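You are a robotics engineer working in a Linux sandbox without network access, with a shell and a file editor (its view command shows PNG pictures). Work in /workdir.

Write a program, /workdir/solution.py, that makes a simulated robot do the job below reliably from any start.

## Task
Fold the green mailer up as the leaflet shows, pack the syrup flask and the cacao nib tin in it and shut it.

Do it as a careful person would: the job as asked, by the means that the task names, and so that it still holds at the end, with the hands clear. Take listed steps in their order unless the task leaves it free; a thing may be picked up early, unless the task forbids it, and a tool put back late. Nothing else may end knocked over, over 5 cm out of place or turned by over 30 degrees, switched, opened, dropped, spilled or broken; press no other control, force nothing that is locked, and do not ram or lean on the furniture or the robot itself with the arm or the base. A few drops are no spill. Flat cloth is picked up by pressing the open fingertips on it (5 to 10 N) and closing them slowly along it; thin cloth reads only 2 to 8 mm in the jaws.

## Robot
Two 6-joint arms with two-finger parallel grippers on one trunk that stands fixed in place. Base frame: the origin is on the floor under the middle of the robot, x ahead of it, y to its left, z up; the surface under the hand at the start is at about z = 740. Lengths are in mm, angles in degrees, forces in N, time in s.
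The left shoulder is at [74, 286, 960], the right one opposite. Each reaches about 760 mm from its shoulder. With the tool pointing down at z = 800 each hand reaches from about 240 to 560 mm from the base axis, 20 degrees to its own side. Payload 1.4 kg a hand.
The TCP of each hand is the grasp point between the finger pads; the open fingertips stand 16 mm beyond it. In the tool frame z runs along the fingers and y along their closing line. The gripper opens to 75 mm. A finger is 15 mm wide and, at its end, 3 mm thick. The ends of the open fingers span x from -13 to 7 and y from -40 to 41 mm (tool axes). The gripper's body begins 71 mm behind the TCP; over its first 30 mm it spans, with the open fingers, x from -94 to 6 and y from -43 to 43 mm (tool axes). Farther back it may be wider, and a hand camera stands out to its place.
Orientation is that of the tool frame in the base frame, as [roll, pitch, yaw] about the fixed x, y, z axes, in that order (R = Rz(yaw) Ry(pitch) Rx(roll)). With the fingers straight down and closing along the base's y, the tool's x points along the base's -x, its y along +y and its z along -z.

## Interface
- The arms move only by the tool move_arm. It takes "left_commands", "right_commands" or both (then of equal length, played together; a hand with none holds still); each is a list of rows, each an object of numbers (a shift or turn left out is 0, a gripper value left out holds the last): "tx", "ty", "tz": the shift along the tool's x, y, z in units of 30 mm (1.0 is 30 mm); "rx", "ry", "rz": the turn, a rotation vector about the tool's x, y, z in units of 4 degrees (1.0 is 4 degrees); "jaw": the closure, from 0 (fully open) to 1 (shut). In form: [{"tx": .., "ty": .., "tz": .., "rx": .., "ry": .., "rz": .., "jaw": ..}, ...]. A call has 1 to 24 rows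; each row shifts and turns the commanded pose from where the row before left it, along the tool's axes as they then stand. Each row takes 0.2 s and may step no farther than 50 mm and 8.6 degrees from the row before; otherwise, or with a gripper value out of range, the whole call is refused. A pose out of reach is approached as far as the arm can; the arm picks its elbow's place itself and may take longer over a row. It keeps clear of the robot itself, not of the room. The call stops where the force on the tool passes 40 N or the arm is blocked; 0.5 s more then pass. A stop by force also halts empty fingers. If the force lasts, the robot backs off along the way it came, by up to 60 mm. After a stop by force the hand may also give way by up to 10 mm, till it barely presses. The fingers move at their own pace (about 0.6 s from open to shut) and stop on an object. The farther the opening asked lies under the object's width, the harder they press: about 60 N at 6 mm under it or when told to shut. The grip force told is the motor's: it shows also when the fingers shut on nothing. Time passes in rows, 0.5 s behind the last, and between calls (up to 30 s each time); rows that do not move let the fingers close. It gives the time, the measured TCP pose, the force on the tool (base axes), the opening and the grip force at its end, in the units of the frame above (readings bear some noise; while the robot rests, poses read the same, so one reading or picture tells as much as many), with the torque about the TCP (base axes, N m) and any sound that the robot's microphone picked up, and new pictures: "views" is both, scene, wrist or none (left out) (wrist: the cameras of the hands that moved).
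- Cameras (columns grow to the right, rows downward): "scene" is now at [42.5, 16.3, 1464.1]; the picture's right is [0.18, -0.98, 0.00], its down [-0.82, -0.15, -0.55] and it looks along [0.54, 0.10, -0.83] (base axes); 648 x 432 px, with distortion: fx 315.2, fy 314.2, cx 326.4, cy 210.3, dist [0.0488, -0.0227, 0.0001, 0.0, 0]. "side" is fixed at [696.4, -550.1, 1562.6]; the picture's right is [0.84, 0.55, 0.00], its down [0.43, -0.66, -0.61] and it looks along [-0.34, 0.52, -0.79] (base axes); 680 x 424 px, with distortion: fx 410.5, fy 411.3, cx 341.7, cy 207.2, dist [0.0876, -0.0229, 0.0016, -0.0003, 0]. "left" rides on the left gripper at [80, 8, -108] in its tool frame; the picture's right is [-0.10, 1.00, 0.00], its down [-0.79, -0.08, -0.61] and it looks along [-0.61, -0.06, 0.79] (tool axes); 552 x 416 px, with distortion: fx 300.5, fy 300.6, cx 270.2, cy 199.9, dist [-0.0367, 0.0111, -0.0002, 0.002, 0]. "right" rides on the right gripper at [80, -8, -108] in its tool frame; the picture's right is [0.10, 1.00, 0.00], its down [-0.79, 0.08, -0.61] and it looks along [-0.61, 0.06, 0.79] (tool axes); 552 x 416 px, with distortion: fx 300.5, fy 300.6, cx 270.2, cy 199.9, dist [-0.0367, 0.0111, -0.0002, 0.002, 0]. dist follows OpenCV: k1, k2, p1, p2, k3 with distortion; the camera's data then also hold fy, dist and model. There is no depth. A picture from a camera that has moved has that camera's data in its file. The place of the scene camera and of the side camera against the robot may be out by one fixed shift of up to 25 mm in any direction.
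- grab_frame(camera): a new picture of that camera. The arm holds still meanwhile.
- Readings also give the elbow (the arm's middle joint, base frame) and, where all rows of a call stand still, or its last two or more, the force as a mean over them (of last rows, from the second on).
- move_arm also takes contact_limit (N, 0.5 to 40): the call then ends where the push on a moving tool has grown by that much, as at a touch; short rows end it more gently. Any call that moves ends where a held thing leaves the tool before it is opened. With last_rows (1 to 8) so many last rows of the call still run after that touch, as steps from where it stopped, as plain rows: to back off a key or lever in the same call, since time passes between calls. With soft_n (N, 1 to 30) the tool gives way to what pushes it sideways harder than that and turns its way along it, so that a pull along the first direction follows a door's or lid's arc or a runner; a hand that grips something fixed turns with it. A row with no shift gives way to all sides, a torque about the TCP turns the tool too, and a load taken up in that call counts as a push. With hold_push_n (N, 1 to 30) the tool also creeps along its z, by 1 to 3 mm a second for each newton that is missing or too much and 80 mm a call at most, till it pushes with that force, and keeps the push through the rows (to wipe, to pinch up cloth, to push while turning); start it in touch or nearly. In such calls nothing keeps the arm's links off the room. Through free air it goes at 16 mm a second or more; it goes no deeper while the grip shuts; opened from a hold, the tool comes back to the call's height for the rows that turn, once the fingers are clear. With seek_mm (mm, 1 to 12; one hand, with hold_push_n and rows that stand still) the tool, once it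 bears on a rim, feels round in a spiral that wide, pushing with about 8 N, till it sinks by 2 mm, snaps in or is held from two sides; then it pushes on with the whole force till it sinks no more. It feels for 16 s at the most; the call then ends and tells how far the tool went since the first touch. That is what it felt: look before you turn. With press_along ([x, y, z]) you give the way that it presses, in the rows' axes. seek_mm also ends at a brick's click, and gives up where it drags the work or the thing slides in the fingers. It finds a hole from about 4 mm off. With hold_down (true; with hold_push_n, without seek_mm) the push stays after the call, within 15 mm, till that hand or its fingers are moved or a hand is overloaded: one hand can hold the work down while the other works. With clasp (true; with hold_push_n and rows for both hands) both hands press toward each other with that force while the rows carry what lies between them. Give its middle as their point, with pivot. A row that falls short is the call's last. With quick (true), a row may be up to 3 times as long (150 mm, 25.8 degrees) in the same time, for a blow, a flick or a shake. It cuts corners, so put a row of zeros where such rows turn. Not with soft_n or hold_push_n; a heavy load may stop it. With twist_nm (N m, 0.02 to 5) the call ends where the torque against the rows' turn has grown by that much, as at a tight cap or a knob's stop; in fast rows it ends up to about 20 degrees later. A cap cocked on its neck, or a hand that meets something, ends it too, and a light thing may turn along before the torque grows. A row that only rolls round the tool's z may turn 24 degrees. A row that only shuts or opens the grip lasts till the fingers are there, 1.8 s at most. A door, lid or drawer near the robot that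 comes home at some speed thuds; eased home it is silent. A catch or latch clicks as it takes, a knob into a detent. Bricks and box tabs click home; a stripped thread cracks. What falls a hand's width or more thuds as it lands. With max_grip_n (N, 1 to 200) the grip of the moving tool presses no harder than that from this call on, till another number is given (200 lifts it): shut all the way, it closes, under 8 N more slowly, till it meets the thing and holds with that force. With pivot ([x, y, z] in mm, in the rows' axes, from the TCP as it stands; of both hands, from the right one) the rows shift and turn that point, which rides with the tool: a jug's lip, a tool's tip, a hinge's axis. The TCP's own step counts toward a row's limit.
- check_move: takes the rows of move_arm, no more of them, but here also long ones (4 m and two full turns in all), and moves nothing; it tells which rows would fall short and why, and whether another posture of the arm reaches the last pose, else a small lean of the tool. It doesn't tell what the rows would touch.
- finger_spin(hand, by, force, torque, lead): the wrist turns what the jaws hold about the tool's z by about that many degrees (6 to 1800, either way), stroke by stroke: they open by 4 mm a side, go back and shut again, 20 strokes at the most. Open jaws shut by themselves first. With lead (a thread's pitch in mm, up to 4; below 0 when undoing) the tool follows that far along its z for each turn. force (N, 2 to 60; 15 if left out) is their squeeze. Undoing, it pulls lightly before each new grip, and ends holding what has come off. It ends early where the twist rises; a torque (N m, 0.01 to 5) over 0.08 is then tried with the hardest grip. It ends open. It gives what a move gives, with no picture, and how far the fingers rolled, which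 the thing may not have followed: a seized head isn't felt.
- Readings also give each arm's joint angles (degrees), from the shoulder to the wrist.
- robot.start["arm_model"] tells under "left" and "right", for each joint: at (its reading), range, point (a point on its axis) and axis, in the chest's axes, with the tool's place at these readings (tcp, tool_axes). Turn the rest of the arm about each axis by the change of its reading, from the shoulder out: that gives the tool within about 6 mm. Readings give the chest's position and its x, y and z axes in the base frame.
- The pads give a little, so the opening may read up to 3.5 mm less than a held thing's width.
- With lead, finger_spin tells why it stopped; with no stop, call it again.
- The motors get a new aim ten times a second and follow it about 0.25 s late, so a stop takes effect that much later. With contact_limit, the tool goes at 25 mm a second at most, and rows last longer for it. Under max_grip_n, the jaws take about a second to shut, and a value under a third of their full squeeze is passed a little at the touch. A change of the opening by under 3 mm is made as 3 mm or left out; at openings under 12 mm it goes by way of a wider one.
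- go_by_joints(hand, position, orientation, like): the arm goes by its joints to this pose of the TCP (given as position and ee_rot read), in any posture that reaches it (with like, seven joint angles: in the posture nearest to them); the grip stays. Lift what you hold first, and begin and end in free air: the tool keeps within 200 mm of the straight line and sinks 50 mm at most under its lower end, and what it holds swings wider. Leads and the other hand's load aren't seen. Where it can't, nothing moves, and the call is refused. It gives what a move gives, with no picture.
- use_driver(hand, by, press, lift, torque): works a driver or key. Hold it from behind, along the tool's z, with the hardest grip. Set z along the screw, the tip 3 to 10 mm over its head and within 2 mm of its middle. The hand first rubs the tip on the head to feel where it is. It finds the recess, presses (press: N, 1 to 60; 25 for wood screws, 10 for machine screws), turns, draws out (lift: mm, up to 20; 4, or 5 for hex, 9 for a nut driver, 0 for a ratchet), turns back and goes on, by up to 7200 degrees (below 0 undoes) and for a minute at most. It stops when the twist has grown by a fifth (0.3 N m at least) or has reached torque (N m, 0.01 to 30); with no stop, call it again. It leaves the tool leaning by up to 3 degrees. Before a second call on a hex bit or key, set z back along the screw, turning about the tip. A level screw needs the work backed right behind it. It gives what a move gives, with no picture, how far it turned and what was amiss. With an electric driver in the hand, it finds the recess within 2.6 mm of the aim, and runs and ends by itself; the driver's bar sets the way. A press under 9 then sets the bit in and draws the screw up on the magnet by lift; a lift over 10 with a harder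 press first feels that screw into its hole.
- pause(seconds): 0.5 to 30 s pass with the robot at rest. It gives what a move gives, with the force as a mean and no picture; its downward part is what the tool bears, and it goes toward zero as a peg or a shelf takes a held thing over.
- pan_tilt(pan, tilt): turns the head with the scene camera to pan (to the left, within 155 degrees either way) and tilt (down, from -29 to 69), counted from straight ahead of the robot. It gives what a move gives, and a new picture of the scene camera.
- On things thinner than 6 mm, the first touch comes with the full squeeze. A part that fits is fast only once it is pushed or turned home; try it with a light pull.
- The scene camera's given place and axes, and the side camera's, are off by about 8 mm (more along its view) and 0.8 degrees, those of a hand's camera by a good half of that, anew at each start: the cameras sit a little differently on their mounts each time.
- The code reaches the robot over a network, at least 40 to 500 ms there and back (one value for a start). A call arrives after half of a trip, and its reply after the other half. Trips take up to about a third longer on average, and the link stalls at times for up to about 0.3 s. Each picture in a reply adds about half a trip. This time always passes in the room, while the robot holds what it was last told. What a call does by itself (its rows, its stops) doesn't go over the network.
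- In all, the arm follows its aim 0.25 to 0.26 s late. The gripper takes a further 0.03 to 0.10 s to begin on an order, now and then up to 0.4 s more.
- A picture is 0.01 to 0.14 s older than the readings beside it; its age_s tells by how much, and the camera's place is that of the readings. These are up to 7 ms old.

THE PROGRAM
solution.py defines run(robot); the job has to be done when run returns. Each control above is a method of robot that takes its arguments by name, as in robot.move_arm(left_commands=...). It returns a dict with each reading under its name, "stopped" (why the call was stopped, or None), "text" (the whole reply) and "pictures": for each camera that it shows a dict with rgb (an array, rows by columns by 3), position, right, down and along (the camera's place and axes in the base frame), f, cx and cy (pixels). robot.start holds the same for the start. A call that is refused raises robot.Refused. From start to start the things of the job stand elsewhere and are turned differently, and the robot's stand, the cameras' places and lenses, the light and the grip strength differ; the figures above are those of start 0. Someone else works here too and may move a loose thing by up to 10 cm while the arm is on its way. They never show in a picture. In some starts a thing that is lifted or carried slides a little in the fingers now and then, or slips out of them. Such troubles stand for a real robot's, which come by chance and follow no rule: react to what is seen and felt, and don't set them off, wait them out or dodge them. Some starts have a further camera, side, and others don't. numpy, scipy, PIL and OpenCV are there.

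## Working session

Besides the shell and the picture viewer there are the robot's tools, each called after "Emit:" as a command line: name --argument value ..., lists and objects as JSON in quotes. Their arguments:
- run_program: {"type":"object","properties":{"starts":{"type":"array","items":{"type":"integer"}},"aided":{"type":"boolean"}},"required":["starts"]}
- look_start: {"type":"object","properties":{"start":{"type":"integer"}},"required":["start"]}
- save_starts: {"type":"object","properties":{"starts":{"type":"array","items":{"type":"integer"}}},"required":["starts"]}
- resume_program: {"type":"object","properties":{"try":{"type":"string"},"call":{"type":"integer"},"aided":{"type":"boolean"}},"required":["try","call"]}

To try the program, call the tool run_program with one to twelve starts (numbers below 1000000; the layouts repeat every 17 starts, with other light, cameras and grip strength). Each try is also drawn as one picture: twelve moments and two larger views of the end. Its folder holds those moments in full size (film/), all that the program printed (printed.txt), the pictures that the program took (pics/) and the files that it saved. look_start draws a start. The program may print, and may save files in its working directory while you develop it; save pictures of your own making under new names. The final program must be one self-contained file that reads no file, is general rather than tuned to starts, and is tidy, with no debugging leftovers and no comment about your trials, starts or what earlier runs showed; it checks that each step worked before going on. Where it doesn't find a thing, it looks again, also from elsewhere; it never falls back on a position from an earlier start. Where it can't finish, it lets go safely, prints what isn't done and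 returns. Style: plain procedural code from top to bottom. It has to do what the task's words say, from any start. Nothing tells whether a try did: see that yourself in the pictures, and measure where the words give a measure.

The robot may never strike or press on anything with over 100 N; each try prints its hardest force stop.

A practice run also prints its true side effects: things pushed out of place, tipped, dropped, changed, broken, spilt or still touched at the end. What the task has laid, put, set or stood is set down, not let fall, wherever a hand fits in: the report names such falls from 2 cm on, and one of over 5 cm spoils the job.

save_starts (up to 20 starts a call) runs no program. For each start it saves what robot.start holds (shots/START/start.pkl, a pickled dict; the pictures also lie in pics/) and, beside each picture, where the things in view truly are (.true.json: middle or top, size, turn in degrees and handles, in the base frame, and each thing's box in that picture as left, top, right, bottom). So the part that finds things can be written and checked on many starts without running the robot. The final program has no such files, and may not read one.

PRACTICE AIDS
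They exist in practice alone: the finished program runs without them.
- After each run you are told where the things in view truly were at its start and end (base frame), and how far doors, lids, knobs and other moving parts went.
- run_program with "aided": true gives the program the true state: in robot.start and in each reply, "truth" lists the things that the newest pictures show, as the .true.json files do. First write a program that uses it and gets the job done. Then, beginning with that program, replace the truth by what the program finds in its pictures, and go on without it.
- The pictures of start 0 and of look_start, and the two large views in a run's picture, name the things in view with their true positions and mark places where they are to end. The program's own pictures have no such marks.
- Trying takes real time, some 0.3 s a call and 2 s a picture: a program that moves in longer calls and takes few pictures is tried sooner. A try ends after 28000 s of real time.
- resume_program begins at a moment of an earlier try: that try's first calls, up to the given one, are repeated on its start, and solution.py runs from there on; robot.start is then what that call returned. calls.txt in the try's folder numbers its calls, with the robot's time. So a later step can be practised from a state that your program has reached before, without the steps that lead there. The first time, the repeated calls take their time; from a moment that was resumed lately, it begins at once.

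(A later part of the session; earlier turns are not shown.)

```bash
cd /workdir; for s in 5 10 2; do echo "#### $s"; awk '/== STAGE 8/{p=1} p{print}' runs/047_start$s/out.txt | cut -c1-190 | head -48; done
```

```text
#### 5
== STAGE 8 close_right_wall call 132 t 352.9 real 1466
133   SURVEY close_right_wall:528 (370 3 -90) true (375 5 741 -89 0) amiss 0.00 back 44/47 front 56/55 Lfe 93/89 Lbe 84/80 Rwal 60/61 Rtop 7/1 Rlin -4/1 cpu 1.4 | 
134 t360 hold:333 r(42 -10 43) lag(0 1 -3) F(0 0 1) o30 | 
135 t363 hold:334 r(36 -5 9) lag(2 2 -6) F(0 0 21) o30 | 
136 t367 close_right_wall:534 l(-121 2 128) lag(1 -2 -3) F(0 3 0) o30 | 
137 t369 draw_wall:423 l(-75 63 104) lag(1 0 -4) F(0 0 -1) o24 | 
138 t371 draw_wall:424 l(-76 65 73) lag(2 -2 -3) F(-1 -1 6) o24 | back=45
139 t373 draw_wall:425 l(-75 18 64) lag(1 8 2) F(0 0 6) o24 | back=86 Rwal=58 Rbe=85
140 t376 draw_wall:427 l(-75 17 96) lag(0 1 1) F(0 0 -1) o24 | back=67 Rbe=81
141 t377 draw_wall:423 l(-75 -46 102) lag(1 -1 -2) F(0 2 -2) o24 | 
142 t379 draw_wall:424 l(-74 -39 74) lag(0 -8 -4) F(1 1 5) o24 | Lfe=92 front=59
143 t381 draw_wall:425 l(-75 -18 67) lag(1 -8 -1) F(0 1 4) o24 | front=77
144 t383 draw_wall:427 l(-75 -20 100) lag(1 2 1) F(0 -1 -2) o24 | Lfe=89 front=71
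145 t385 close_end_walls:438 l(-72 0 100) lag(0 0 -2) F(0 0 0) o75 | 
146 t386 close_end_walls:439 l(-70 1 86) lag(-2 -1 -4) F(0 2 -1) o75 | 
147 t389 close_end_walls:440 l(-73 4 71) lag(1 -4 -3) F(-1 2 10) o74 | 
148 t390 close_end_walls:442 l(-75 4 66) lag(3 -4 0) F(0 0 13) o49 | front=82 back=76
149 t392 close_end_walls:443 l(-77 6 60) lag(5 -6 2) F(1 -1 17) o29 | Lfe=86 front=90 back=83 Lbe=77 Rbe=83
150 t394 close_end_walls:444 l(-77 4 57) lag(5 -4 1) F(-2 0 20) o19 | front=92
151   SURVEY close_right_wall:540 (371 2 -90) true (375 5 741 -89 0) amiss 0.00 back 83/83 front 93/92 cpu 0.7 | 
152 t398 unhold:340 r(53 -30 148) lag(-3 3 2) F(0 1 -1) o30 | 
153 t400 close_right_wall:548 r(217 -13 167) lag(-2 -1 -2) F(1 2 -1) o30 | 
154 t402 roll_wall:516 r(237 -13 33) lag(-2 -1 -1) F(-2 0 1) o21 | box=(375 5 742 -89 0)
155 t405 wrap:470 r(125 -13 53) lag(0 -1 -3) F(2 -1 1) o58 | Rwal=88 Rbe=89
156 t407 wrap:471 r(103 -18 52) lag(-4 4 2) F(2 0 1) o58 | Rwal=90 Rtop=43 Rlin=11
157 t408 wrap:471 r(98 -18 54) lag(-3 4 1) F(3 -1 1) o58 | Rtop=45
158 t411 wrap:472 r(102 -26 74) lag(-4 12 -19) F(5 -5 17) o58 | box=(375 5 741 -89 0) Rtop=68 Rlin=24
159 t414 wrap:473 r(91 -24 82) lag(5 10 -69) F(0 -1 3) o35 | box=(373 4 741 -89 0) front=82 Rtop=65 Rlin=30 !! stopped in row 8 (right hand): the force on the tool passed its limit at 42 N (
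  WITHDRAW stopped in row 8 (right hand): the force on the tool passed its limit at 42 N (the readings are from after the stop); the commanded pose is now the measured one
161     box=(374 5 741 -89 0)
162 t417 withdraw:756 l(-58 32 145) lag(-12 -26 -74) F(0 0 0) o39 | box=(376 6 741 -90 0)
163 t419 withdraw:757 l(-115 30 192) lag(1 -24 -66) F(0 0 0) o39 | Rlin=28
164 t420 withdraw:760 l(-115 25 190) lag(0 0 -1) F(0 1 -1) o39 | 
165 t425 withdraw:761 l(-338 -77 194) lag(0 -2 1) F(0 -1 0) o39 | box=(376 7 741 -89 0) Rtop=67
166 t427 withdraw:756 r(75 -26 69) lag(-1 -1 4) F(1 0 2) o55 | box=(378 13 741 -90 0) Rtop=70 Rlin=31
167 t429 withdraw:757 r(80 -36 132) lag(-3 0 14) F(1 0 -1) o55 | box=(376 18 741 -92 0) front=71 back=67 Rwal=63 Rbe=81 Rtop=38 Rlin=14
168 t430 withdraw:760 r(78 -33 149) lag(0 0 1) F(0 1 -1) o55 | 
169 t433 withdraw:761 r(341 -84 192) lag(1 1 3) F(0 0 0) o55 | 
170   SURVEY close_right_wall:528 (374 16 -92) true (376 18 741 -92 0) amiss 0.01 back 68/67 front 69/71 Lfe 89/87 Lbe 80/77 Rwal 63/62 Rtop -5/38 Rlin 42/14 cpu 1.2 | 
171 t438 hold:333 r(36 -8 46) lag(5 -2 -6) F(1 -1 1) o30 | 
172 t442 hold:334 r(31 -5 10) lag(7 2 -7) F(0 1 21) o30 | 
173 t445 close_right_wall:534 l(-120 3 130) lag(0 -3 -5) F(0 0 1) o39 | 
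174 t447 close_end_walls:438 l(-72 3 103) lag(0 -3 -5) F(-1 0 -1) o75 | 
175 t448 close_end_walls:439 l(-71 4 88) lag(-1 -4 -6) F(-1 0 1) o75 | 
176 t449 close_end_walls:439 l(-71 0 86) lag(-1 -4 -4) F(-1 1 0) o75 | 
177 t452 close_end_walls:440 l(-75 1 70) lag(3 -5 -2) F(0 2 9) o75 | Lfe=88
178 t453 close_end_walls:442 l(-76 3 66) lag(4 -7 0) F(-1 1 14) o50 | Lfe=86 front=82 back=74
179 t455 close_end_walls:443 l(-77 4 60) lag(5 -8 2) F(-2 1 16) o29 | front=89 back=82 Lbe=75 Rwal=59 Rbe=83
#### 10
== STAGE 8 close_right_wall call 132 t 319.4 real 1368
133   SURVEY close_right_wall:528 (374 0 -89) true (360 -6 741 -90 0) amiss 0.00 back 45/47 front 55/54 Lfe 86/82 Lbe 82/78 Rwal 58/60 Rtop 11/-1 Rlin -10/-1 cpu 1.1 | 
134 t326 hold:333 r(41 -12 42) lag(1 2 -2) F(1 -1 1) o30 | 
135 t329 hold:334 r(42 -4 12) lag(-3 0 -9) F(1 -1 24) o29 | 
136 t332 close_right_wall:534 l(-121 4 128) lag(1 -4 -3) F(0 0 1) o30 | 
137 t334 draw_wall:423 l(-74 64 103) lag(0 -2 -3) F(0 2 0) o24 | 
138 t336 draw_wall:424 l(-75 65 72) lag(1 -3 -2) F(0 -1 5) o24 | back=45
139 t338 draw_wall:425 l(-75 17 62) lag(1 9 4) F(-1 -1 6) o24 | Rbe=84 back=86 Rwal=57 lid=-2
140 t340 draw_wall:427 l(-75 15 95) lag(0 2 2) F(0 1 -1) o24 | Rbe=80 back=67
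141 t341 draw_wall:423 l(-73 -46 101) lag(-1 -3 -1) F(0 2 -1) o24 | 
142 t343 draw_wall:424 l(-75 -44 72) lag(1 -5 -2) F(0 0 5) o24 | Lfe=84 front=57
143 t345 draw_wall:425 l(-74 -19 65) lag(0 -7 1) F(0 0 5) o24 | Lfe=86 front=77
144 t347 draw_wall:427 l(-75 -21 97) lag(1 3 3) F(0 1 -1) o24 | Lfe=82 front=70
145 t348 close_end_walls:438 l(-71 0 98) lag(-1 0 0) F(-1 -1 0) o75 | 
146 t349 close_end_walls:439 l(-71 2 83) lag(-1 -2 -1) F(0 -1 1) o75 | 
147 t352 close_end_walls:440 l(-73 1 69) lag(1 -1 -1) F(-2 -2 12) o75 | Lfe=84
148 t353 close_end_walls:442 l(-74 2 65) lag(2 -2 1) F(0 0 14) o50 | Lfe=82 front=81 back=76
149 t354 close_end_walls:443 l(-76 3 59) lag(4 -3 3) F(-1 -1 18) o29 | Rbe=83 Lfe=79 front=90 Lbe=76 back=83
150 t356 close_end_walls:444 l(-77 2 56) lag(5 -2 2) F(-2 -1 21) o18 | front=92 Rfe=88
151   SURVEY close_right_wall:540 (374 -1 -89) true (360 -6 741 -90 0) amiss 0.00 back 84/83 front 93/92 cpu 0.9 | 
152 t360 unhold:340 r(51 -27 147) lag(-1 -1 3) F(0 -2 -1) o30 | box=(360 -6 742 -90 0)
153 t362 close_right_wall:548 r(216 -16 164) lag(-1 2 1) F(-1 -1 -1) o30 | 
154 t364 roll_wall:516 r(237 -16 34) lag(-2 2 -2) F(-2 -1 1) o20 | 
155 t367 wrap:470 r(123 -16 50) lag(2 2 0) F(1 1 -1) o58 | Rtop=1 Rbe=89 Rwal=89
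156 t368 wrap:471 r(101 -18 51) lag(-2 4 3) F(4 -2 2) o57 | Rlin=11 Rtop=47 Rfe=90
157 t369 wrap:471 r(98 -19 54) lag(-1 5 4) F(3 1 -1) o57 | 
158 t372 wrap:472 r(102 -28 79) lag(-4 14 -24) F(5 -5 20) o57 | box=(360 -6 741 -90 0) Rlin=24 Rtop=68
159 t374 wrap:473 r(87 -31 86) lag(9 17 -73) F(0 0 3) o44 | box=(358 -1 741 -90 0) Rtop=66 front=82 !! stopped in row 7 (right hand): the force on the tool passed its limit at 47 N (the read
  WITHDRAW stopped in row 7 (right hand): the force on the tool passed its limit at 47 N (the readings are from after the stop); the commanded pose is now the measured one
161     
162 t377 withdraw:756 l(-55 29 149) lag(-15 -25 -78) F(1 0 0) o38 | box=(360 -1 741 -91 0) Lbe=74
163 t378 withdraw:757 l(-112 25 191) lag(-2 -20 -65) F(1 0 -1) o38 | 
164 t380 withdraw:760 l(-113 23 187) lag(0 0 0) F(1 0 -1) o38 | 
165 t385 withdraw:761 l(-342 -75 194) lag(-1 -2 1) F(0 0 -1) o38 | Lfe=77
166 t386 withdraw:756 r(71 -27 75) lag(-2 -2 3) F(0 -1 2) o64 | box=(362 6 741 -92 0) Rtop=68
167 t388 withdraw:757 r(75 -35 139) lag(-2 -3 12) F(0 -1 0) o64 | box=(360 13 741 -94 0) Rlin=11 Rtop=37 Rbe=80 front=70 back=68 Rfe=86 Rwal=62
168 t389 withdraw:760 r(75 -35 139) lag(-2 -3 12) F(0 0 0) o64 | 
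169 t391 withdraw:761 r(337 -94 190) lag(0 2 5) F(-1 -1 -1) o64 | 
170   SURVEY close_right_wall:528 (376 18 -92) true (360 13 741 -94 0) amiss 0.01 back 68/68 front 69/70 Lfe 79/77 Lbe 79/74 Rwal 62/61 Rtop 63/37 Rlin -31/11 cpu 1.1 | 
171 t396 hold:333 r(42 -4 36) lag(-1 -5 4) F(1 -1 0) o30 | 
172 t399 hold:334 r(40 6 12) lag(-2 -9 -9) F(3 -3 28) o30 | 
173 t402 close_right_wall:534 l(-124 3 128) lag(4 -3 -3) F(-1 2 0) o38 | 
174 t404 close_end_walls:438 l(-73 4 105) lag(1 -4 -7) F(0 0 0) o74 | 
175 t405 close_end_walls:439 l(-72 4 88) lag(0 -4 -6) F(-1 1 1) o74 | 
176 t406 close_end_walls:439 l(-72 -1 86) lag(0 -3 -4) F(-1 1 -1) o74 | 
177 t409 close_end_walls:440 l(-76 0 69) lag(4 -4 -1) F(-3 -1 10) o74 | 
178 t410 close_end_walls:442 l(-79 0 64) lag(7 -4 2) F(-1 0 14) o49 | front=81 back=76
179 t411 close_end_walls:443 l(-81 2 59) lag(9 -6 3) F(0 -1 17) o29 | Rbe=82 Lfe=73 front=87 back=82 Rwal=58
#### 2
== STAGE 8 close_right_wall call 124 t 308.0 real 1335
125   SURVEY close_right_wall:528 (372 8 -89) true (369 3 741 -89 0) amiss 0.00 back 44/46 front 55/54 Lfe 86/84 Lbe 85/82 Rwal 63/64 Rtop 6/-1 Rlin -6/-1 cpu 0.9 | 
126 t315 hold:333 r(39 -11 41) lag(2 1 -1) F(0 0 1) o30 | 
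127 t318 hold:334 r(38 -6 5) lag(0 3 -2) F(0 0 21) o29 | 
128 t321 close_right_wall:534 l(-122 5 126) lag(2 -5 -1) F(1 0 2) o30 | 
129 t323 draw_wall:423 l(-75 62 101) lag(1 0 -1) F(0 -2 0) o24 | 
130 t325 draw_wall:424 l(-75 70 72) lag(1 -7 -2) F(-2 2 6) o24 | Lbe=84 back=43
131 t327 draw_wall:425 l(-73 18 63) lag(-1 8 3) F(0 -1 5) o24 | Lbe=87 back=86 Rbe=86
132 t329 draw_wall:427 l(-72 17 96) lag(-1 1 1) F(0 0 0) o24 | Lbe=84 back=66 Rbe=84
133 t330 draw_wall:423 l(-74 -48 100) lag(0 -1 0) F(0 1 0) o24 | 
134 t332 draw_wall:424 l(-72 -37 73) lag(-2 -11 -3) F(-1 1 4) o24 | front=60
135 t334 draw_wall:425 l(-74 -16 65) lag(0 -10 1) F(1 -1 4) o24 | Lfe=88 front=78
136 t336 draw_wall:427 l(-73 -17 97) lag(-1 1 2) F(0 -1 0) o24 | Lfe=85 front=70
137 t338 close_end_walls:438 l(-71 2 98) lag(-1 -2 0) F(0 -1 0) o75 | 
138 t339 close_end_walls:439 l(-71 4 83) lag(-1 -4 -1) F(0 0 1) o75 | 
139 t340 close_end_walls:439 l(-72 -1 80) lag(0 -3 2) F(0 0 0) o75 | 
140 t342 close_end_walls:440 l(-73 0 70) lag(1 -4 -2) F(0 -2 9) o75 | 
141 t343 close_end_walls:442 l(-74 2 65) lag(2 -5 1) F(-1 -1 14) o50 | back=73 front=80
142 t344 close_end_walls:443 l(-76 3 60) lag(4 -7 2) F(-1 -1 18) o29 | back=79 Lfe=83 front=89
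143 t346 close_end_walls:444 l(-76 4 56) lag(4 -7 2) F(-2 2 21) o19 | Lbe=82 back=66 front=92
144   SURVEY close_right_wall:540 (372 7 -89) true (369 3 741 -89 0) amiss 0.00 back 66/66 front 92/92 cpu 0.7 | 
145 t350 close_right_wall:543 l(-71 0 98) lag(-1 0 2) F(-1 -1 -1) o19 | front=70
146   SURVEY close_right_wall:544 (371 7 -89) true (369 3 741 -89 0) amiss 0.00 back 65/66 front 73/70 Lfe 86/84 Lbe 85/82 cpu 1.0 | 
147 t353 close_end_walls:438 l(-71 1 97) lag(-1 -1 1) F(0 0 1) o75 | 
148 t354 close_end_walls:439 l(-71 3 83) lag(-1 -3 -1) F(0 0 1) o75 | 
149 t355 close_end_walls:439 l(-71 -1 81) lag(-1 -3 1) F(0 0 0) o75 | 
150 t357 close_end_walls:440 l(-74 3 70) lag(2 -6 -2) F(-2 0 12) o75 | Lfe=85
151 t358 close_end_walls:442 l(-74 4 65) lag(2 -7 1) F(-1 0 14) o50 | back=74 front=80
152 t360 close_end_walls:443 l(-75 5 60) lag(3 -9 2) F(-1 -1 18) o30 | back=81 Lfe=83 front=90
153 t362 close_end_walls:444 l(-77 2 54) lag(5 -6 4) F(-1 1 17) o19 | Rwal=62 back=83 front=92
154   SURVEY close_right_wall:540 (372 7 -89) true (369 3 741 -89 0) amiss 0.00 back 83/83 front 92/92 cpu 1.1 | 
155 t366 unhold:340 r(51 -29 146) lag(-1 2 4) F(1 1 0) o30 | 
156 t368 close_right_wall:548 r(215 -15 164) lag(0 1 1) F(-1 -2 0) o30 | 
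157 t370 roll_wall:516 r(237 -15 32) lag(-2 1 0) F(-2 -1 1) o20 | box=(369 3 742 -89 0)
158 t373 wrap:470 r(124 -16 50) lag(1 2 0) F(1 -2 0) o58 | Rlin=0 Rtop=1 Rwal=89 Rbe=89
159 t375 wrap:471 r(98 -18 52) lag(1 4 2) F(3 2 0) o58 | Rlin=11 Rtop=48
160 t377 wrap:472 r(98 -27 73) lag(0 13 -18) F(6 -5 18) o57 | box=(369 3 741 -89 0) Rlin=24 Rtop=68
161 t380 wrap:473 r(96 -30 75) lag(0 16 -62) F(-1 0 2) o38 | box=(367 2 741 -90 0) Rlin=32 Rtop=66 front=82 !! stopped in row 8 (right hand): the force on the tool passed its limit at 44 N (
  WITHDRAW stopped in row 8 (right hand): the force on the tool passed its limit at 44 N (the readings are from after the stop); the commanded pose is now the measured one
163     
164 t383 withdraw:756 l(-57 36 137) lag(-13 -29 -68) F(-1 0 -2) o39 | box=(369 1 741 -91 0)
165 t384 withdraw:757 l(-114 31 180) lag(0 -25 -56) F(0 -2 0) o39 | 
166 t385 withdraw:760 l(-112 26 183) lag(0 0 0) F(0 -1 -1) o39 | 
167 t390 withdraw:761 l(-337 -72 195) lag(2 -2 0) F(1 -2 -1) o39 | Rtop=68
168 t392 withdraw:756 r(77 -27 70) lag(1 -1 3) F(1 -1 1) o58 | box=(370 4 741 -91 0) Rtop=70
169 t394 withdraw:757 r(78 -34 135) lag(-1 -3 10) F(-1 0 -2) o58 | box=(369 8 741 -92 0) Rlin=15 Rtop=39 Rwal=66 back=66 front=70 Rbe=84
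170 t395 withdraw:760 r(78 -35 138) lag(-1 -2 12) F(0 0 0) o58 | 
171 t397 withdraw:761 r(343 -88 184) lag(2 -2 11) F(-1 2 0) o58 | 
```

```bash
cd /workdir; echo "### 6"; awk '/== STAGE 3/{p=1} p{print}' runs/047_start6/out.txt | cut -c1-200 | grep -n "lift_blank\|fold_\|RESULT\|WITHDRAW\|SURVEY" | head -40; echo; for r in runs/04[67]_start*; do echo "# $r"; grep -h "lift_blank:2[45][0-9]\|fold_back_wall" $r/out.txt | grep " l(" | cut -c1-170 | sed -n '2,6p'; done
```

```text
### 6
3:33   SURVEY straighten:167 (323 -152 -79) true (321 -153 741 -79 0) amiss 0.00 cpu 0.2 | 
12:42   SURVEY straighten:167 (329 -25 -83) true (328 -25 742 -84 0) amiss 0.00 cpu 1.2 | 
13:43 t96 lift_blank:233 l(0 -2 44) lag(0 2 -4) F(0 0 1) o66 | 
14:44 t99 lift_blank:234 l(5 2 15) lag(-5 -2 -10) F(0 1 18) o66 | box=(328 -25 741 -84 0)
20:50 t111 lift_blank:237 r(203 10 28) lag(-2 0 3) F(1 3 -2) o40 | Rlin=5 Rtop=6 Rwal=12
21:51 t112 lift_blank:238 r(200 10 32) lag(1 0 -1) F(-2 0 1) o2 | box=(329 -25 741 -83 0) Rlin=8 Rtop=8
22:52 t116 lift_blank:244 l(-122 -70 330) lag(0 1 2) F(0 1 0) o75 | box=(329 -25 742 -84 0)
23:53 t120 lift_blank:245 r(146 -18 221) lag(-2 0 1) F(2 2 -1) o2 | box=(344 28 948 -97 48) Rlin=-2 Rtop=-2 Rwal=3 back=3
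24:54 t121 lift_blank:248 l(-100 0 257) lag(0 1 -7) F(0 0 1) o75 | 
25:55 t124 lift_blank:249 l(-101 5 256) lag(2 3 0) F(-2 0 1) o2 | box=(354 28 957 -101 47) Rwal=8 back=0
26:56 t125 lift_blank:254 r(146 -17 221) lag(-2 0 0) F(-1 0 -1) o40 | Rwal=4
27:57 t129 lift_blank:255 r(348 -90 200) lag(-1 -2 0) F(1 1 1) o40 | box=(354 28 957 -102 47)
28:58 t132 fold_back_wall:274 l(-43 28 52) lag(-2 4 3) F(-1 0 -1) o2 | box=(381 -2 854 -46 42) front=28 back=14 lid=12
29:59 t136 fold_back_wall:276 l(-52 -17 13) lag(6 49 -13) F(-2 -14 13) o2 | box=(424 69 783 -47 45) Rfe=-4 Rbe=2 front=94 back=45 lid=0
30:60 t140 fold_back_wall:277 l(-42 24 -6) lag(-3 7 6) F(-4 0 1) o2 | box=(371 -10 796 -46 26) Rfe=-2 Rwal=2 front=32 back=18
31:61 t141 fold_back_wall:278 l(-44 28 -4) lag(-2 3 4) F(0 0 -1) o10 | box=(387 5 762 -48 20) front=40
32:62 t144 fold_front_wall:293 l(7 -31 121) lag(-3 0 0) F(1 0 0) o10 | box=(386 6 757 -48 16) back=16
33:63 t145 fold_front_wall:294 l(7 -31 121) lag(-2 0 0) F(1 0 0) o0 | 
34:  WITHDRAW the left hand missed the card
41:71   SURVEY straighten:167 (395 10 -47) true (386 6 757 -48 16) amiss 0.17 cpu 1.5 | 
50:80   SURVEY straighten:167 (346 1 -78) true (337 0 755 -79 13) amiss 0.16 cpu 1.6 | 
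58:88   SURVEY straighten:167 (331 0 -84) true (323 0 755 -85 14) amiss 0.16 cpu 1.3 | 
59:89 t198 lift_blank:233 l(1 -1 44) lag(-1 1 -4) F(-2 -2 2) o66 | 
60:90 t200 lift_blank:234 l(6 4 14) lag(-6 -4 -9) F(1 0 18) o66 | box=(321 0 741 -85 0)
66:96 t212 lift_blank:237 r(202 11 28) lag(-1 -1 3) F(0 0 0) o40 | Rlin=4 Rtop=5 Rwal=13
67:97 t214 lift_blank:238 r(199 10 31) lag(2 0 0) F(-2 0 0) o2 | Rlin=8 Rtop=8 Rwal=11
68:98 t218 lift_blank:244 l(-97 -77 331) lag(0 3 1) F(-2 1 -2) o75 | box=(321 0 742 -85 0)
69:99 t221 lift_blank:245 r(169 -22 216) lag(-2 1 6) F(1 0 -2) o2 | box=(312 28 926 -87 51) Rlin=-7 Rtop=-7 Rwal=0 back=16
70:100 t223 lift_blank:248 l(-76 -6 255) lag(0 3 -4) F(0 0 1) o75 | box=(326 28 924 -91 51) Rlin=-5 Rtop=-5 front=44
71:101 t225 lift_blank:249 l(-77 -1 258) lag(3 4 -1) F(-2 -1 1) o2 | box=(365 25 940 -105 47) Rlin=0 Rtop=0 Rwal=7 front=2
72:102 t226 lift_blank:254 r(170 -20 216) lag(-2 0 6) F(0 0 -1) o40 | box=(365 25 939 -105 47) Rwal=4
73:103 t230 lift_blank:255 r(374 -92 202) lag(-2 -1 -2) F(1 2 1) o40 | 
74:104 t234 fold_back_wall:274 l(-17 18 48) lag(-4 9 7) F(-1 0 -2) o2 | box=(384 4 834 -47 37) front=35 back=22
75:105 t238 fold_back_wall:276 l(-41 -30 -22) lag(20 57 22) F(0 -12 3) o2 | box=(413 81 760 -45 15) Rfe=-4 front=124 back=15
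76:106 t241 fold_back_wall:277 l(-20 17 -7) lag(-2 10 7) F(-4 0 0) o2 | box=(378 0 782 -48 22) Rfe=0 Rwal=2 front=36 back=17
77:107 t242 fold_back_wall:278 l(-17 23 -1) lag(-4 4 1) F(-1 0 0) o10 | box=(378 3 760 -50 18) front=51
78:108 t245 fold_front_wall:293 l(32 -36 121) lag(-2 1 0) F(2 2 0) o10 | box=(378 4 758 -50 17)
79:109 t247 fold_front_wall:294 l(31 -36 121) lag(-2 1 0) F(1 0 1) o0 | 
80:  WITHDRAW the left hand missed the card
87:118   SURVEY straighten:167 (331 0 -84) true (378 4 758 -50 17) amiss 0.21 cpu 2.8 | 

# runs/046_start0
# runs/046_start1
59 t138 lift_blank:241 l(-67 -34 254) lag(0 0 1) F(0 -1 1) o2 | box=(359 32 958 -99 47) Rtop=0 back=0 Rwal=6
62 t148 fold_back_wall:263 l(-13 -11 50) lag(-2 2 5) F(-3 -1 1) o2 | box=(375 -15 850 -44 68) back=44 front=3 lid=13
63 t152 fold_back_wall:265 l(-17 -11 -8) lag(2 2 8) F(1 -4 12) o2 | box=(418 31 781 -44 139) Lwal=-2 back=137 front=-4 lid=2
64 t156 fold_back_wall:266 l(-14 -14 -2) lag(-2 4 2) F(-2 -1 0) o2 | box=(362 -25 789 -44 56) Lwal=0 back=56 front=0 lid=0 Rwal=1
65 t157 fold_back_wall:267 l(-15 -12 -1) lag(-1 2 1) F(-1 0 1) o10 | box=(363 -25 789 -44 57)
# runs/046_start10
# runs/046_start11
# runs/046_start13
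59 t152 lift_blank:241 l(-66 -39 255) lag(0 3 0) F(1 -1 0) o33 | box=(353 31 957 -97 47) back=0 front=-9 Rwal=4
119 t289 lift_blank:240 l(-74 -25 233) lag(2 6 22) F(1 -1 1) o75 | box=(353 27 944 -95 47)
120 t291 lift_blank:241 l(-71 -28 230) lag(-1 9 25) F(0 -3 0) o62 | box=(344 21 936 -80 54) Lwal=-2 back=9 front=7 Rwal=-32 Rtop=4 Rlin=5
# runs/046_start2
# runs/046_start3
59 t146 lift_blank:241 l(-64 -31 257) lag(0 2 -2) F(1 -1 0) o33 | box=(347 35 958 -97 47) back=0 front=-10 Rtop=1 Rlin=1
127 t294 lift_blank:240 l(-65 -25 263) lag(1 -2 -8) F(0 -1 0) o75 | 
128 t296 lift_blank:241 l(-65 -24 261) lag(2 -2 -6) F(0 0 0) o2 | box=(356 27 960 -99 47) back=0 Rwal=4 Rtop=0 Rlin=0
131 t306 fold_back_wall:263 l(-8 2 54) lag(-4 -4 1) F(1 1 1) o2 | box=(379 -17 850 -44 64) back=40 front=6 lid=13
132 t309 fold_back_wall:265 l(-22 8 -6) lag(10 -10 6) F(-2 -5 11) o2 | box=(422 32 781 -43 139) back=137 front=-6 lid=2
# runs/046_start4
# runs/046_start5
73 t196 lift_blank:241 l(-71 -21 255) lag(1 2 0) F(0 1 1) o2 | box=(360 28 956 -100 47) back=0 Rwal=5 Rtop=1 Rlin=0
76 t206 fold_back_wall:263 l(-18 7 51) lag(-2 1 4) F(-1 -1 0) o2 | box=(378 -11 848 -45 60) front=9 back=36 lid=13
77 t210 fold_back_wall:265 l(-31 21 -5) lag(11 -13 5) F(-2 1 14) o2 | box=(423 37 781 -44 139) Lwal=-2 front=-6 back=137 lid=2
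78 t214 fold_back_wall:266 l(-18 5 1) lag(-1 3 -1) F(-3 0 0) o2 | box=(362 -24 788 -44 55) Lwal=0 front=2 back=58 Rwal=2 lid=0
79 t216 fold_back_wall:267 l(-21 5 0) lag(1 3 0) F(0 0 0) o10 | box=(363 -23 789 -44 56) back=56
# runs/046_start6
# runs/046_start7
# runs/046_start8
# runs/047_start1
60 t139 lift_blank:248 l(-74 -40 251) lag(0 3 -1) F(1 1 1) o75 | box=(348 34 949 -95 48)
61 t141 lift_blank:249 l(-74 -34 254) lag(1 3 2) F(-1 -1 -1) o2 | box=(358 33 958 -100 47) Rlin=0 Rtop=0 back=0 Rwal=6
64 t150 fold_back_wall:274 l(-20 -7 50) lag(-1 2 5) F(-2 -1 0) o2 | box=(376 -10 843 -44 65) back=43 front=5 lid=13
65 t154 fold_back_wall:276 l(-27 2 -3) lag(6 -7 3) F(-2 -3 14) o2 | box=(420 35 781 -43 139) Lwal=-2 back=137 front=-6 lid=2
66 t158 fold_back_wall:277 l(-18 -4 3) lag(-3 -1 -3) F(-4 -1 3) o2 | box=(368 -20 788 -44 54) Lwal=0 back=57 front=2 lid=0 Rwal=1
# runs/047_start10
70 t162 lift_blank:248 l(-77 -38 252) lag(-1 0 -1) F(1 0 0) o75 | 
71 t164 lift_blank:249 l(-78 -32 254) lag(1 1 2) F(-1 0 -1) o2 | box=(341 24 958 -101 48) Rlin=0 back=1 Rwal=6
74 t174 fold_back_wall:274 l(-21 -6 53) lag(-4 1 2) F(-3 -1 -1) o2 | box=(359 -16 846 -46 58) front=12 back=34 lid=12
75 t178 fold_back_wall:276 l(-28 6 0) lag(3 -11 0) F(0 1 14) o2 | box=(396 20 782 -46 142) Lwal=-2 front=-8 back=138 Rwal=0 lid=4
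76 t182 fold_back_wall:277 l(-16 -1 5) lag(-9 -4 -5) F(-4 -1 4) o2 | box=(350 -30 787 -45 53) Lwal=0 front=3 back=58 Rwal=2 lid=0
# runs/047_start13
60 t151 lift_blank:248 l(-74 -40 252) lag(0 1 -2) F(-1 -1 0) o75 | 
61 t153 lift_blank:249 l(-73 -34 255) lag(2 1 1) F(-1 0 -1) o2 | box=(359 30 959 -100 47) back=0 Rwal=8
64 t163 fold_back_wall:274 l(-13 -11 52) lag(-5 1 3) F(1 1 1) o2 | box=(376 -19 846 -45 67) back=44 front=3 lid=13
65 t167 fold_back_wall:276 l(-20 -8 -5) lag(1 -2 5) F(-1 -3 12) o2 | box=(419 24 781 -44 139) Lwal=-2 back=137 front=-4 lid=2 Rwal=0
66 t170 fold_back_wall:277 l(-15 -11 3) lag(-4 1 -3) F(-2 -1 2) o2 | box=(365 -27 789 -44 56) Lwal=0 back=56 front=1 lid=0 Rwal=2
# runs/047_start2
62 t148 lift_blank:248 l(-71 20 253) lag(-1 1 -2) F(0 0 0) o75 | box=(341 27 949 -97 47)
63 t150 lift_blank:249 l(-72 26 254) lag(1 2 3) F(-1 0 0) o2 | box=(351 26 958 -101 47) Rlin=0 Rtop=0 Rwal=7 back=0
66 t160 fold_back_wall:274 l(-17 52 50) lag(-2 2 5) F(-1 -1 0) o2 | box=(366 -16 843 -45 64) back=42 lid=13 front=6
67 t164 fold_back_wall:276 l(-28 63 -4) lag(9 -10 4) F(-2 -3 13) o2 | box=(411 28 781 -44 139) Lwal=-2 Rwal=0 back=137 lid=1 front=-5
68 t168 fold_back_wall:277 l(-16 53 3) lag(-2 0 -3) F(-4 -1 2) o2 | box=(356 -26 787 -45 54) Lwal=0 Rwal=2 back=57 front=2
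# runs/047_start5
70 t181 lift_blank:248 l(-75 -22 255) lag(0 0 -5) F(0 0 0) o75 | 
71 t183 lift_blank:249 l(-76 -17 256) lag(3 1 1) F(-1 -1 0) o2 | box=(358 29 960 -100 48) back=0 Rwal=6 Rtop=0 Rlin=0
74 t194 fold_back_wall:274 l(-20 11 54) lag(-1 0 1) F(3 1 2) o2 | box=(379 -13 844 -44 63) front=7 back=40 lid=13
75 t198 fold_back_wall:276 l(-28 25 -1) lag(6 -14 1) F(-2 -2 13) o2 | box=(423 32 781 -44 139) Lwal=-2 front=-5 back=137 lid=1
76 t202 fold_back_wall:277 l(-20 10 3) lag(-2 0 -3) F(-2 -1 2) o2 | box=(368 -24 788 -44 54) Lwal=0 front=2 back=58 Rwal=1
# runs/047_start6
54 t121 lift_blank:248 l(-100 0 257) lag(0 1 -7) F(0 0 1) o75 | 
55 t124 lift_blank:249 l(-101 5 256) lag(2 3 0) F(-2 0 1) o2 | box=(354 28 957 -101 47) Rwal=8 back=0
58 t132 fold_back_wall:274 l(-43 28 52) lag(-2 4 3) F(-1 0 -1) o2 | box=(381 -2 854 -46 42) front=28 back=14 lid=12
59 t136 fold_back_wall:276 l(-52 -17 13) lag(6 49 -13) F(-2 -14 13) o2 | box=(424 69 783 -47 45) Rfe=-4 Rbe=2 front=94 back=45 lid=0
60 t140 fold_back_wall:277 l(-42 24 -6) lag(-3 7 6) F(-4 0 1) o2 | box=(371 -10 796 -46 26) Rfe=-2 Rwal=2 front=32 back=18
```

```bash
cd /workdir; grep -H "left the tool" runs/04*/out.txt | cut -c1-330 | head; echo; grep -H "SHORT" runs/04[5-7]*/out.txt | cut -c1-250 | head -20; echo; awk '/== STAGE 7/{p=1} p{print}' runs/047_start13/out.txt | cut -c1-190 | head -30
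```

```text
runs/044_start1/out.txt:FAIL t 546.4 | r [ -8.9 -22.2  79.9] lag [0. 0. 0.] F [ 1.9 -0.6  2. ] o 47 | box(399,3,741,-89,t0) l=49 lwt=91 tf=137 stopped in row 1 (right hand): the held thing left the tool; the commanded pose is now the measured one
runs/046_start5/out.txt:274 t676 close_end_walls:432 l(-98 -10 11) lag(26 69 51) F(-1 1 0) o28 | box=(398 1 741 -105 0) Lfe=13 front=83 Rtop=76 !! stopped in row 3 (left hand): the held thing left the tool; the commanded pose is now the measured one

runs/046_start1/out.txt:208 t461 close_right_wall:515 l(-96 9 79) lag(24 -9 21) F(0 3 -2) o30 |  !! SHORT
runs/046_start3/out.txt:248 t552 hold:323 r(73 -50 0) lag(-35 46 3) F(1 -2 36) o30 | box=(356 -17 742 -87 0) Rwal=55 Rfe=71 !! SHORT
runs/046_start3/out.txt:256 t565 hold:322 r(71 -47 9) lag(-30 37 31) F(0 0 1) o30 |  !! SHORT
runs/046_start5/out.txt:257 t641 lock:471 r(84 -7 15) lag(7 -7 -2) F(-1 3 14) o9 |  !! SHORT
runs/046_start5/out.txt:288 t708 lock:480 r(55 20 165) lag(11 -23 -65) F(0 0 0) o0 |  !! SHORT
runs/047_start13/out.txt:118 t303 raise_door:398 r(68 -10 50) lag(-17 5 5) F(5 0 1) o75 |  !! SHORT
runs/047_start13/out.txt:121 t305 withdraw:756 l(-31 -11 10) lag(-2 8 1) F(1 1 19) o49 | box=(377 9 741 -89 0) back=39 !! SHORT
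runs/047_start13/out.txt:207 t478 seat_wall:503 r(116 -17 122) lag(-50 14 -22) F(-2 -4 -2) o32 | box=(478 -103 844 -96 23) Llin=12 Rwin=-5 !! SHORT
runs/047_start13/out.txt:215 t491 withdraw:757 r(97 -46 110) lag(44 20 82) F(1 1 0) o48 | box=(485 -87 790 -104 54) !! SHORT
runs/047_start13/out.txt:222 t502 withdraw:757 r(99 -45 113) lag(43 22 93) F(1 1 1) o68 |  !! SHORT
runs/047_start13/out.txt:229 t512 withdraw:757 r(101 -44 115) lag(43 20 94) F(1 2 0) o75 |  !! SHORT
runs/047_start13/out.txt:234 t517 withdraw:757 r(101 -50 119) lag(45 28 93) F(2 4 0) o75 |  !! SHORT

== STAGE 7 crease_right_wall call 106 t 275.6 real 1212
107   SURVEY crease_right_wall:404 (368 9 -89) true (377 8 741 -89 0) amiss 0.00 Rwal 1/2 back 45/48 front 55/54 cpu 0.7 | 
108 t280 hold:333 l(-51 -7 43) lag(1 0 -3) F(0 0 1) o30 | 
109 t283 hold:334 l(-47 -2 7) lag(1 -1 -4) F(-1 1 21) o30 | 
110 t285 scoop:214 r(246 -4 50) lag(-1 -1 0) F(1 -1 1) o40 | 
111 t287 scoop:215 r(245 -5 1) lag(-2 0 -1) F(1 -1 11) o40 | 
112 t290 scoop:217 r(235 -7 14) lag(0 2 2) F(2 1 0) o40 | Rwal=6 Rtop=1 Rlin=0
113 t292 scoop:219 r(246 -5 2) lag(-2 0 0) F(1 1 4) o40 | Rwal=4
114 t295 scoop:221 r(212 -6 4) lag(3 1 -1) F(3 2 0) o40 | Rwal=6
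115 t297 raise_door:397 r(175 -7 28) lag(-1 2 1) F(2 -1 0) o75 | Rwal=18 Rtop=6 Rlin=5
116 t301 raise_door:398 r(67 -7 52) lag(-6 2 2) F(4 0 2) o75 | back=43 front=48 Rwal=119 Rbe=145 Rfe=155 Rtop=0 Rlin=1
117 t302 raise_door:398 r(67 -8 51) lag(-11 3 4) F(5 -1 2) o75 | back=41 front=46 Rwal=121
118 t303 raise_door:398 r(68 -10 50) lag(-17 5 5) F(5 0 1) o75 |  !! SHORT
  WITHDRAW a place is out of reach
120     
121 t305 withdraw:756 l(-31 -11 10) lag(-2 8 1) F(1 1 19) o49 | box=(377 9 741 -89 0) back=39 !! SHORT
122 t306 withdraw:756 r(30 -3 73) lag(0 0 0) F(4 0 1) o75 | front=44
123 t308 withdraw:757 r(47 -13 135) lag(12 4 4) F(0 1 -1) o75 | Lbe=79 back=41 front=51 Rwal=98 Rbe=101 Rfe=103
124 t309 withdraw:760 r(47 -11 150) lag(0 0 0) F(0 0 0) o75 | Rbe=99 Rfe=101 Rtop=2
125 t312 withdraw:761 r(347 -76 197) lag(2 -5 -2) F(1 2 1) o75 | back=45 front=54 Rwal=68 Rbe=82 Rfe=88
126   SURVEY crease_right_wall:404 (367 11 -90) true (377 9 741 -89 0) amiss 0.00 Rwal 69/68 back 44/45 front 56/54 cpu 0.5 | 
127 t316 hold:333 l(-93 -52 1) lag(42 45 39) F(0 -1 7) o30 | box=(365 16 742 -87 0) Lfe=60 Lbe=71 back=48
128 t319 hold:334 l(-89 -48 5) lag(43 45 -2) F(-1 -1 3) o30 |  !! stopped in row 9 (left hand): the force on the tool passed its limit at 41 N (the readings are from after the stop); the com
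  WITHDRAW stopped in row 9 (left hand): the force on the tool passed its limit at 41 N (the readings are from after the stop); the commanded pose is now the measured one
130     
131 t321 withdraw:756 l(-67 -46 6) lag(-7 -2 -1) F(1 0 8) o50 | box=(364 17 741 -88 0) Lfe=58 Lbe=68
132 t323 withdraw:757 l(-86 -57 68) lag(3 7 12) F(0 0 -1) o50 | box=(361 21 742 -88 0) Lfe=69
133 t324 withdraw:760 l(-85 -56 149) lag(0 0 1) F(0 0 0) o50 | 
134 t327 withdraw:761 l(-329 -71 196) lag(-1 -3 -1) F(0 0 1) o50 | 
135 t328 withdraw:761 r(348 -75 197) lag(2 -5 -2) F(0 0 0) o75 | 
```

```bash
cd /workdir; grep -H "scoop:2\(15\|17\|19\|21\)" runs/047_start{2,5,6,10,13}/out.txt | sed 's/runs.047_start//; s/.out.txt//' | cut -c1-150 | awk '{print}' | head -70
```

```text
2:54 t127 scoop:215 r(246 -7 1) lag(-3 2 -1) F(1 0 6) o40 | 
2:55 t129 scoop:217 r(236 -8 14) lag(-1 3 2) F(3 0 -1) o40 | Rlin=2 Rtop=2 Rwal=3
2:56 t132 scoop:219 r(247 -6 1) lag(-3 1 0) F(2 0 7) o40 | Rwal=0
2:57 t135 scoop:221 r(215 -7 3) lag(0 2 -1) F(1 1 -1) o40 | Rwal=5
2:113 t284 scoop:215 r(245 -6 1) lag(-2 1 -1) F(1 -1 3) o40 | 
2:114 t286 scoop:217 r(235 -6 15) lag(0 1 2) F(3 1 0) o40 | Rwal=6
2:115 t289 scoop:219 r(246 -5 2) lag(-2 0 0) F(1 -1 4) o40 | 
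2:116 t292 scoop:221 r(213 -8 3) lag(2 3 0) F(1 1 0) o40 | 
2:277 t595 scoop:215 l(-244 0 3) lag(1 -5 -3) F(0 1 1) o40 | 
2:278 t598 scoop:217 l(-235 -2 21) lag(0 -3 -2) F(-4 -2 0) o40 | Llin=3 Ltop=3 Lwal=5
2:279 t600 scoop:219 l(-246 -1 5) lag(2 -4 -1) F(-1 2 -1) o40 | Llin=1 Ltop=1 Lwal=0
2:280 t603 scoop:221 l(-232 5 6) lag(17 -10 -1) F(-11 -1 4) o40 | box=(370 1 741 -92 0)
2:287 t617 scoop:215 l(-245 -1 3) lag(2 -4 -3) F(0 -1 2) o40 | Llin=18 Ltop=-3
2:288 t620 scoop:217 l(-224 1 25) lag(-11 -6 -6) F(0 2 0) o40 | Llin=37 Ltop=0
2:289 t622 scoop:219 l(-247 2 8) lag(3 -7 -3) F(0 0 1) o40 | Llin=31
2:290 t626 scoop:221 l(-210 -6 8) lag(-5 1 -2) F(0 0 -1) o40 | 
2:296 t638 scoop:215 l(-245 2 4) lag(2 -7 -4) F(0 -1 2) o40 | Llin=18 Ltop=-4
2:297 t641 scoop:217 l(-223 -1 25) lag(-12 -4 -5) F(0 0 0) o40 | Llin=39 Ltop=-2
2:298 t644 scoop:219 l(-245 -2 6) lag(1 -3 -1) F(-1 2 0) o40 | Llin=31
2:299 t647 scoop:221 l(-211 -6 8) lag(-4 1 -2) F(1 0 0) o40 | box=(373 -8 741 -93 0) Llin=39
2:312 t674 scoop:215 l(-251 -2 2) lag(8 -3 -2) F(-2 2 2) o40 | box=(373 -11 741 -94 0) Llin=11 Ltop=-5
2:313 t676 scoop:217 l(-222 -1 23) lag(-13 -4 -4) F(0 0 -1) o40 | Llin=33 Ltop=-2
2:314 t679 scoop:219 l(-246 -2 4) lag(2 -3 -1) F(0 -1 1) o40 | Llin=27
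2:315 t682 scoop:221 l(-211 -7 6) lag(-4 2 -1) F(-1 1 0) o40 | Llin=32
2:322 t696 scoop:215 l(-244 0 4) lag(1 -5 -4) F(0 0 1) o40 | Llin=18 Ltop=-4
2:323 t699 scoop:217 l(-222 -1 24) lag(-13 -4 -4) F(0 -1 -2) o40 | Llin=40 Ltop=-2
2:324 t701 scoop:219 l(-246 -1 8) lag(2 -4 -2) F(0 0 0) o40 | Llin=32
2:325 t704 scoop:221 l(-210 -7 8) lag(-5 2 -2) F(0 2 0) o40 | Llin=40
2:332 t718 scoop:215 l(-244 2 5) lag(1 -7 -5) F(0 0 2) o40 | Llin=18 Ltop=-4
2:333 t721 scoop:217 l(-222 0 24) lag(-13 -5 -4) F(0 0 0) o40 | Llin=39 Ltop=-2
2:334 t724 scoop:219 l(-246 -2 8) lag(2 -3 -2) F(0 -1 1) o40 | Llin=32
2:335 t727 scoop:221 l(-210 -7 9) lag(-5 2 -2) F(0 -1 1) o40 | Llin=39
2:349 t754 scoop:215 l(-245 0 3) lag(2 -5 -3) F(0 1 2) o40 | Llin=17 Ltop=-4
2:350 t757 scoop:217 l(-222 -1 23) lag(-13 -4 -4) F(0 4 -2) o40 | Llin=40 Ltop=-1
2:351 t760 scoop:219 l(-245 -2 6) lag(1 -3 -2) F(0 0 1) o40 | Llin=32
2:352 t763 scoop:221 l(-210 -7 8) lag(-5 2 -3) F(0 1 0) o40 | Llin=39
2:359 t777 scoop:215 l(-242 2 4) lag(-1 -7 -4) F(0 0 2) o40 | Llin=18 Ltop=-4
2:360 t780 scoop:217 l(-222 -2 23) lag(-13 -3 -3) F(1 -1 -1) o40 | Llin=39 Ltop=-2
2:361 t782 scoop:219 l(-246 -1 6) lag(2 -4 -1) F(0 0 1) o40 | Llin=32
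2:362 t785 scoop:221 l(-210 -7 8) lag(-5 2 -2) F(-1 0 0) o40 | Llin=39
2:369 t799 scoop:215 l(-244 -2 4) lag(1 -3 -4) F(-1 0 2) o40 | Llin=19 Ltop=-4
2:370 t802 scoop:217 l(-222 -3 24) lag(-13 -2 -4) F(0 0 0) o40 | Llin=40 Ltop=-2
2:371 t804 scoop:219 l(-245 -4 6) lag(1 -1 -1) F(-1 0 1) o40 | Llin=32
2:372 t807 scoop:221 l(-209 -9 8) lag(-6 4 -2) F(-1 0 -1) o40 | Llin=40
5:62 t158 scoop:215 r(245 -5 1) lag(-2 0 -1) F(2 -1 11) o40 | 
5:63 t161 scoop:217 r(235 -7 16) lag(0 2 1) F(2 0 -1) o40 | Rwal=4 Rtop=2 Rlin=2
5:64 t164 scoop:219 r(247 -7 2) lag(-3 2 0) F(2 0 6) o40 | Rwal=0
5:65 t167 scoop:221 r(216 -6 4) lag(-1 1 -1) F(2 0 0) o40 | Rwal=5
5:122 t327 scoop:215 r(246 -6 1) lag(-3 1 -1) F(1 0 6) o40 | 
5:123 t330 scoop:217 r(236 -9 16) lag(-1 4 1) F(3 1 -1) o40 | Rwal=5
5:124 t333 scoop:219 r(246 -7 2) lag(-2 2 0) F(1 2 3) o40 | Rwal=2
5:125 t336 scoop:221 r(214 -8 4) lag(1 3 0) F(1 1 -1) o40 | Rwal=6 Rtop=2
6:46 t102 scoop:215 r(246 -4 2) lag(-3 -1 -2) F(0 -2 6) o40 | 
6:47 t104 scoop:217 r(234 -5 17) lag(1 0 1) F(2 -1 -2) o40 | Rlin=2 Rtop=2 Rwal=4
6:48 t107 scoop:219 r(246 -7 2) lag(-2 2 1) F(1 0 6) o40 | Rwal=0
6:49 t109 scoop:221 r(213 -8 3) lag(2 3 1) F(2 0 0) o40 | Rwal=5
6:92 t203 scoop:215 r(245 -3 2) lag(-2 -2 -2) F(1 -1 7) o40 | 
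6:93 t206 scoop:217 r(232 -6 18) lag(3 1 0) F(2 0 -1) o40 | Rwal=7
6:94 t208 scoop:219 r(247 -5 2) lag(-3 0 1) F(1 -1 6) o40 | Rwal=4
6:95 t210 scoop:221 r(212 -7 3) lag(3 2 1) F(1 0 -1) o40 | Rwal=6
10:62 t142 scoop:215 r(246 -6 2) lag(-3 1 -2) F(1 0 8) o40 | 
10:63 t144 scoop:217 r(235 -7 16) lag(0 2 2) F(3 -1 -1) o40 | Rlin=2 Rtop=2 Rwal=4
10:64 t146 scoop:219 r(247 -5 2) lag(-3 0 1) F(1 -1 7) o40 | Rwal=0
10:65 t149 scoop:221 r(215 -7 3) lag(0 2 1) F(2 1 1) o40 | Rwal=5
10:122 t296 scoop:215 r(246 -6 2) lag(-3 1 -2) F(1 1 7) o40 | 
10:123 t299 scoop:217 r(235 -7 17) lag(0 2 1) F(3 -1 0) o40 | Rtop=1 Rwal=7
10:124 t301 scoop:219 r(246 -7 2) lag(-2 2 1) F(2 0 7) o40 | Rwal=5
10:125 t304 scoop:221 r(213 -10 3) lag(2 5 1) F(0 -1 0) o40 | 
13:52 t129 scoop:215 r(245 -8 1) lag(-2 3 -1) F(1 0 9) o40 | 
13:53 t132 scoop:217 r(235 -8 15) lag(0 3 2) F(3 0 0) o40 | Rwal=4 Rtop=2 Rlin=2
```

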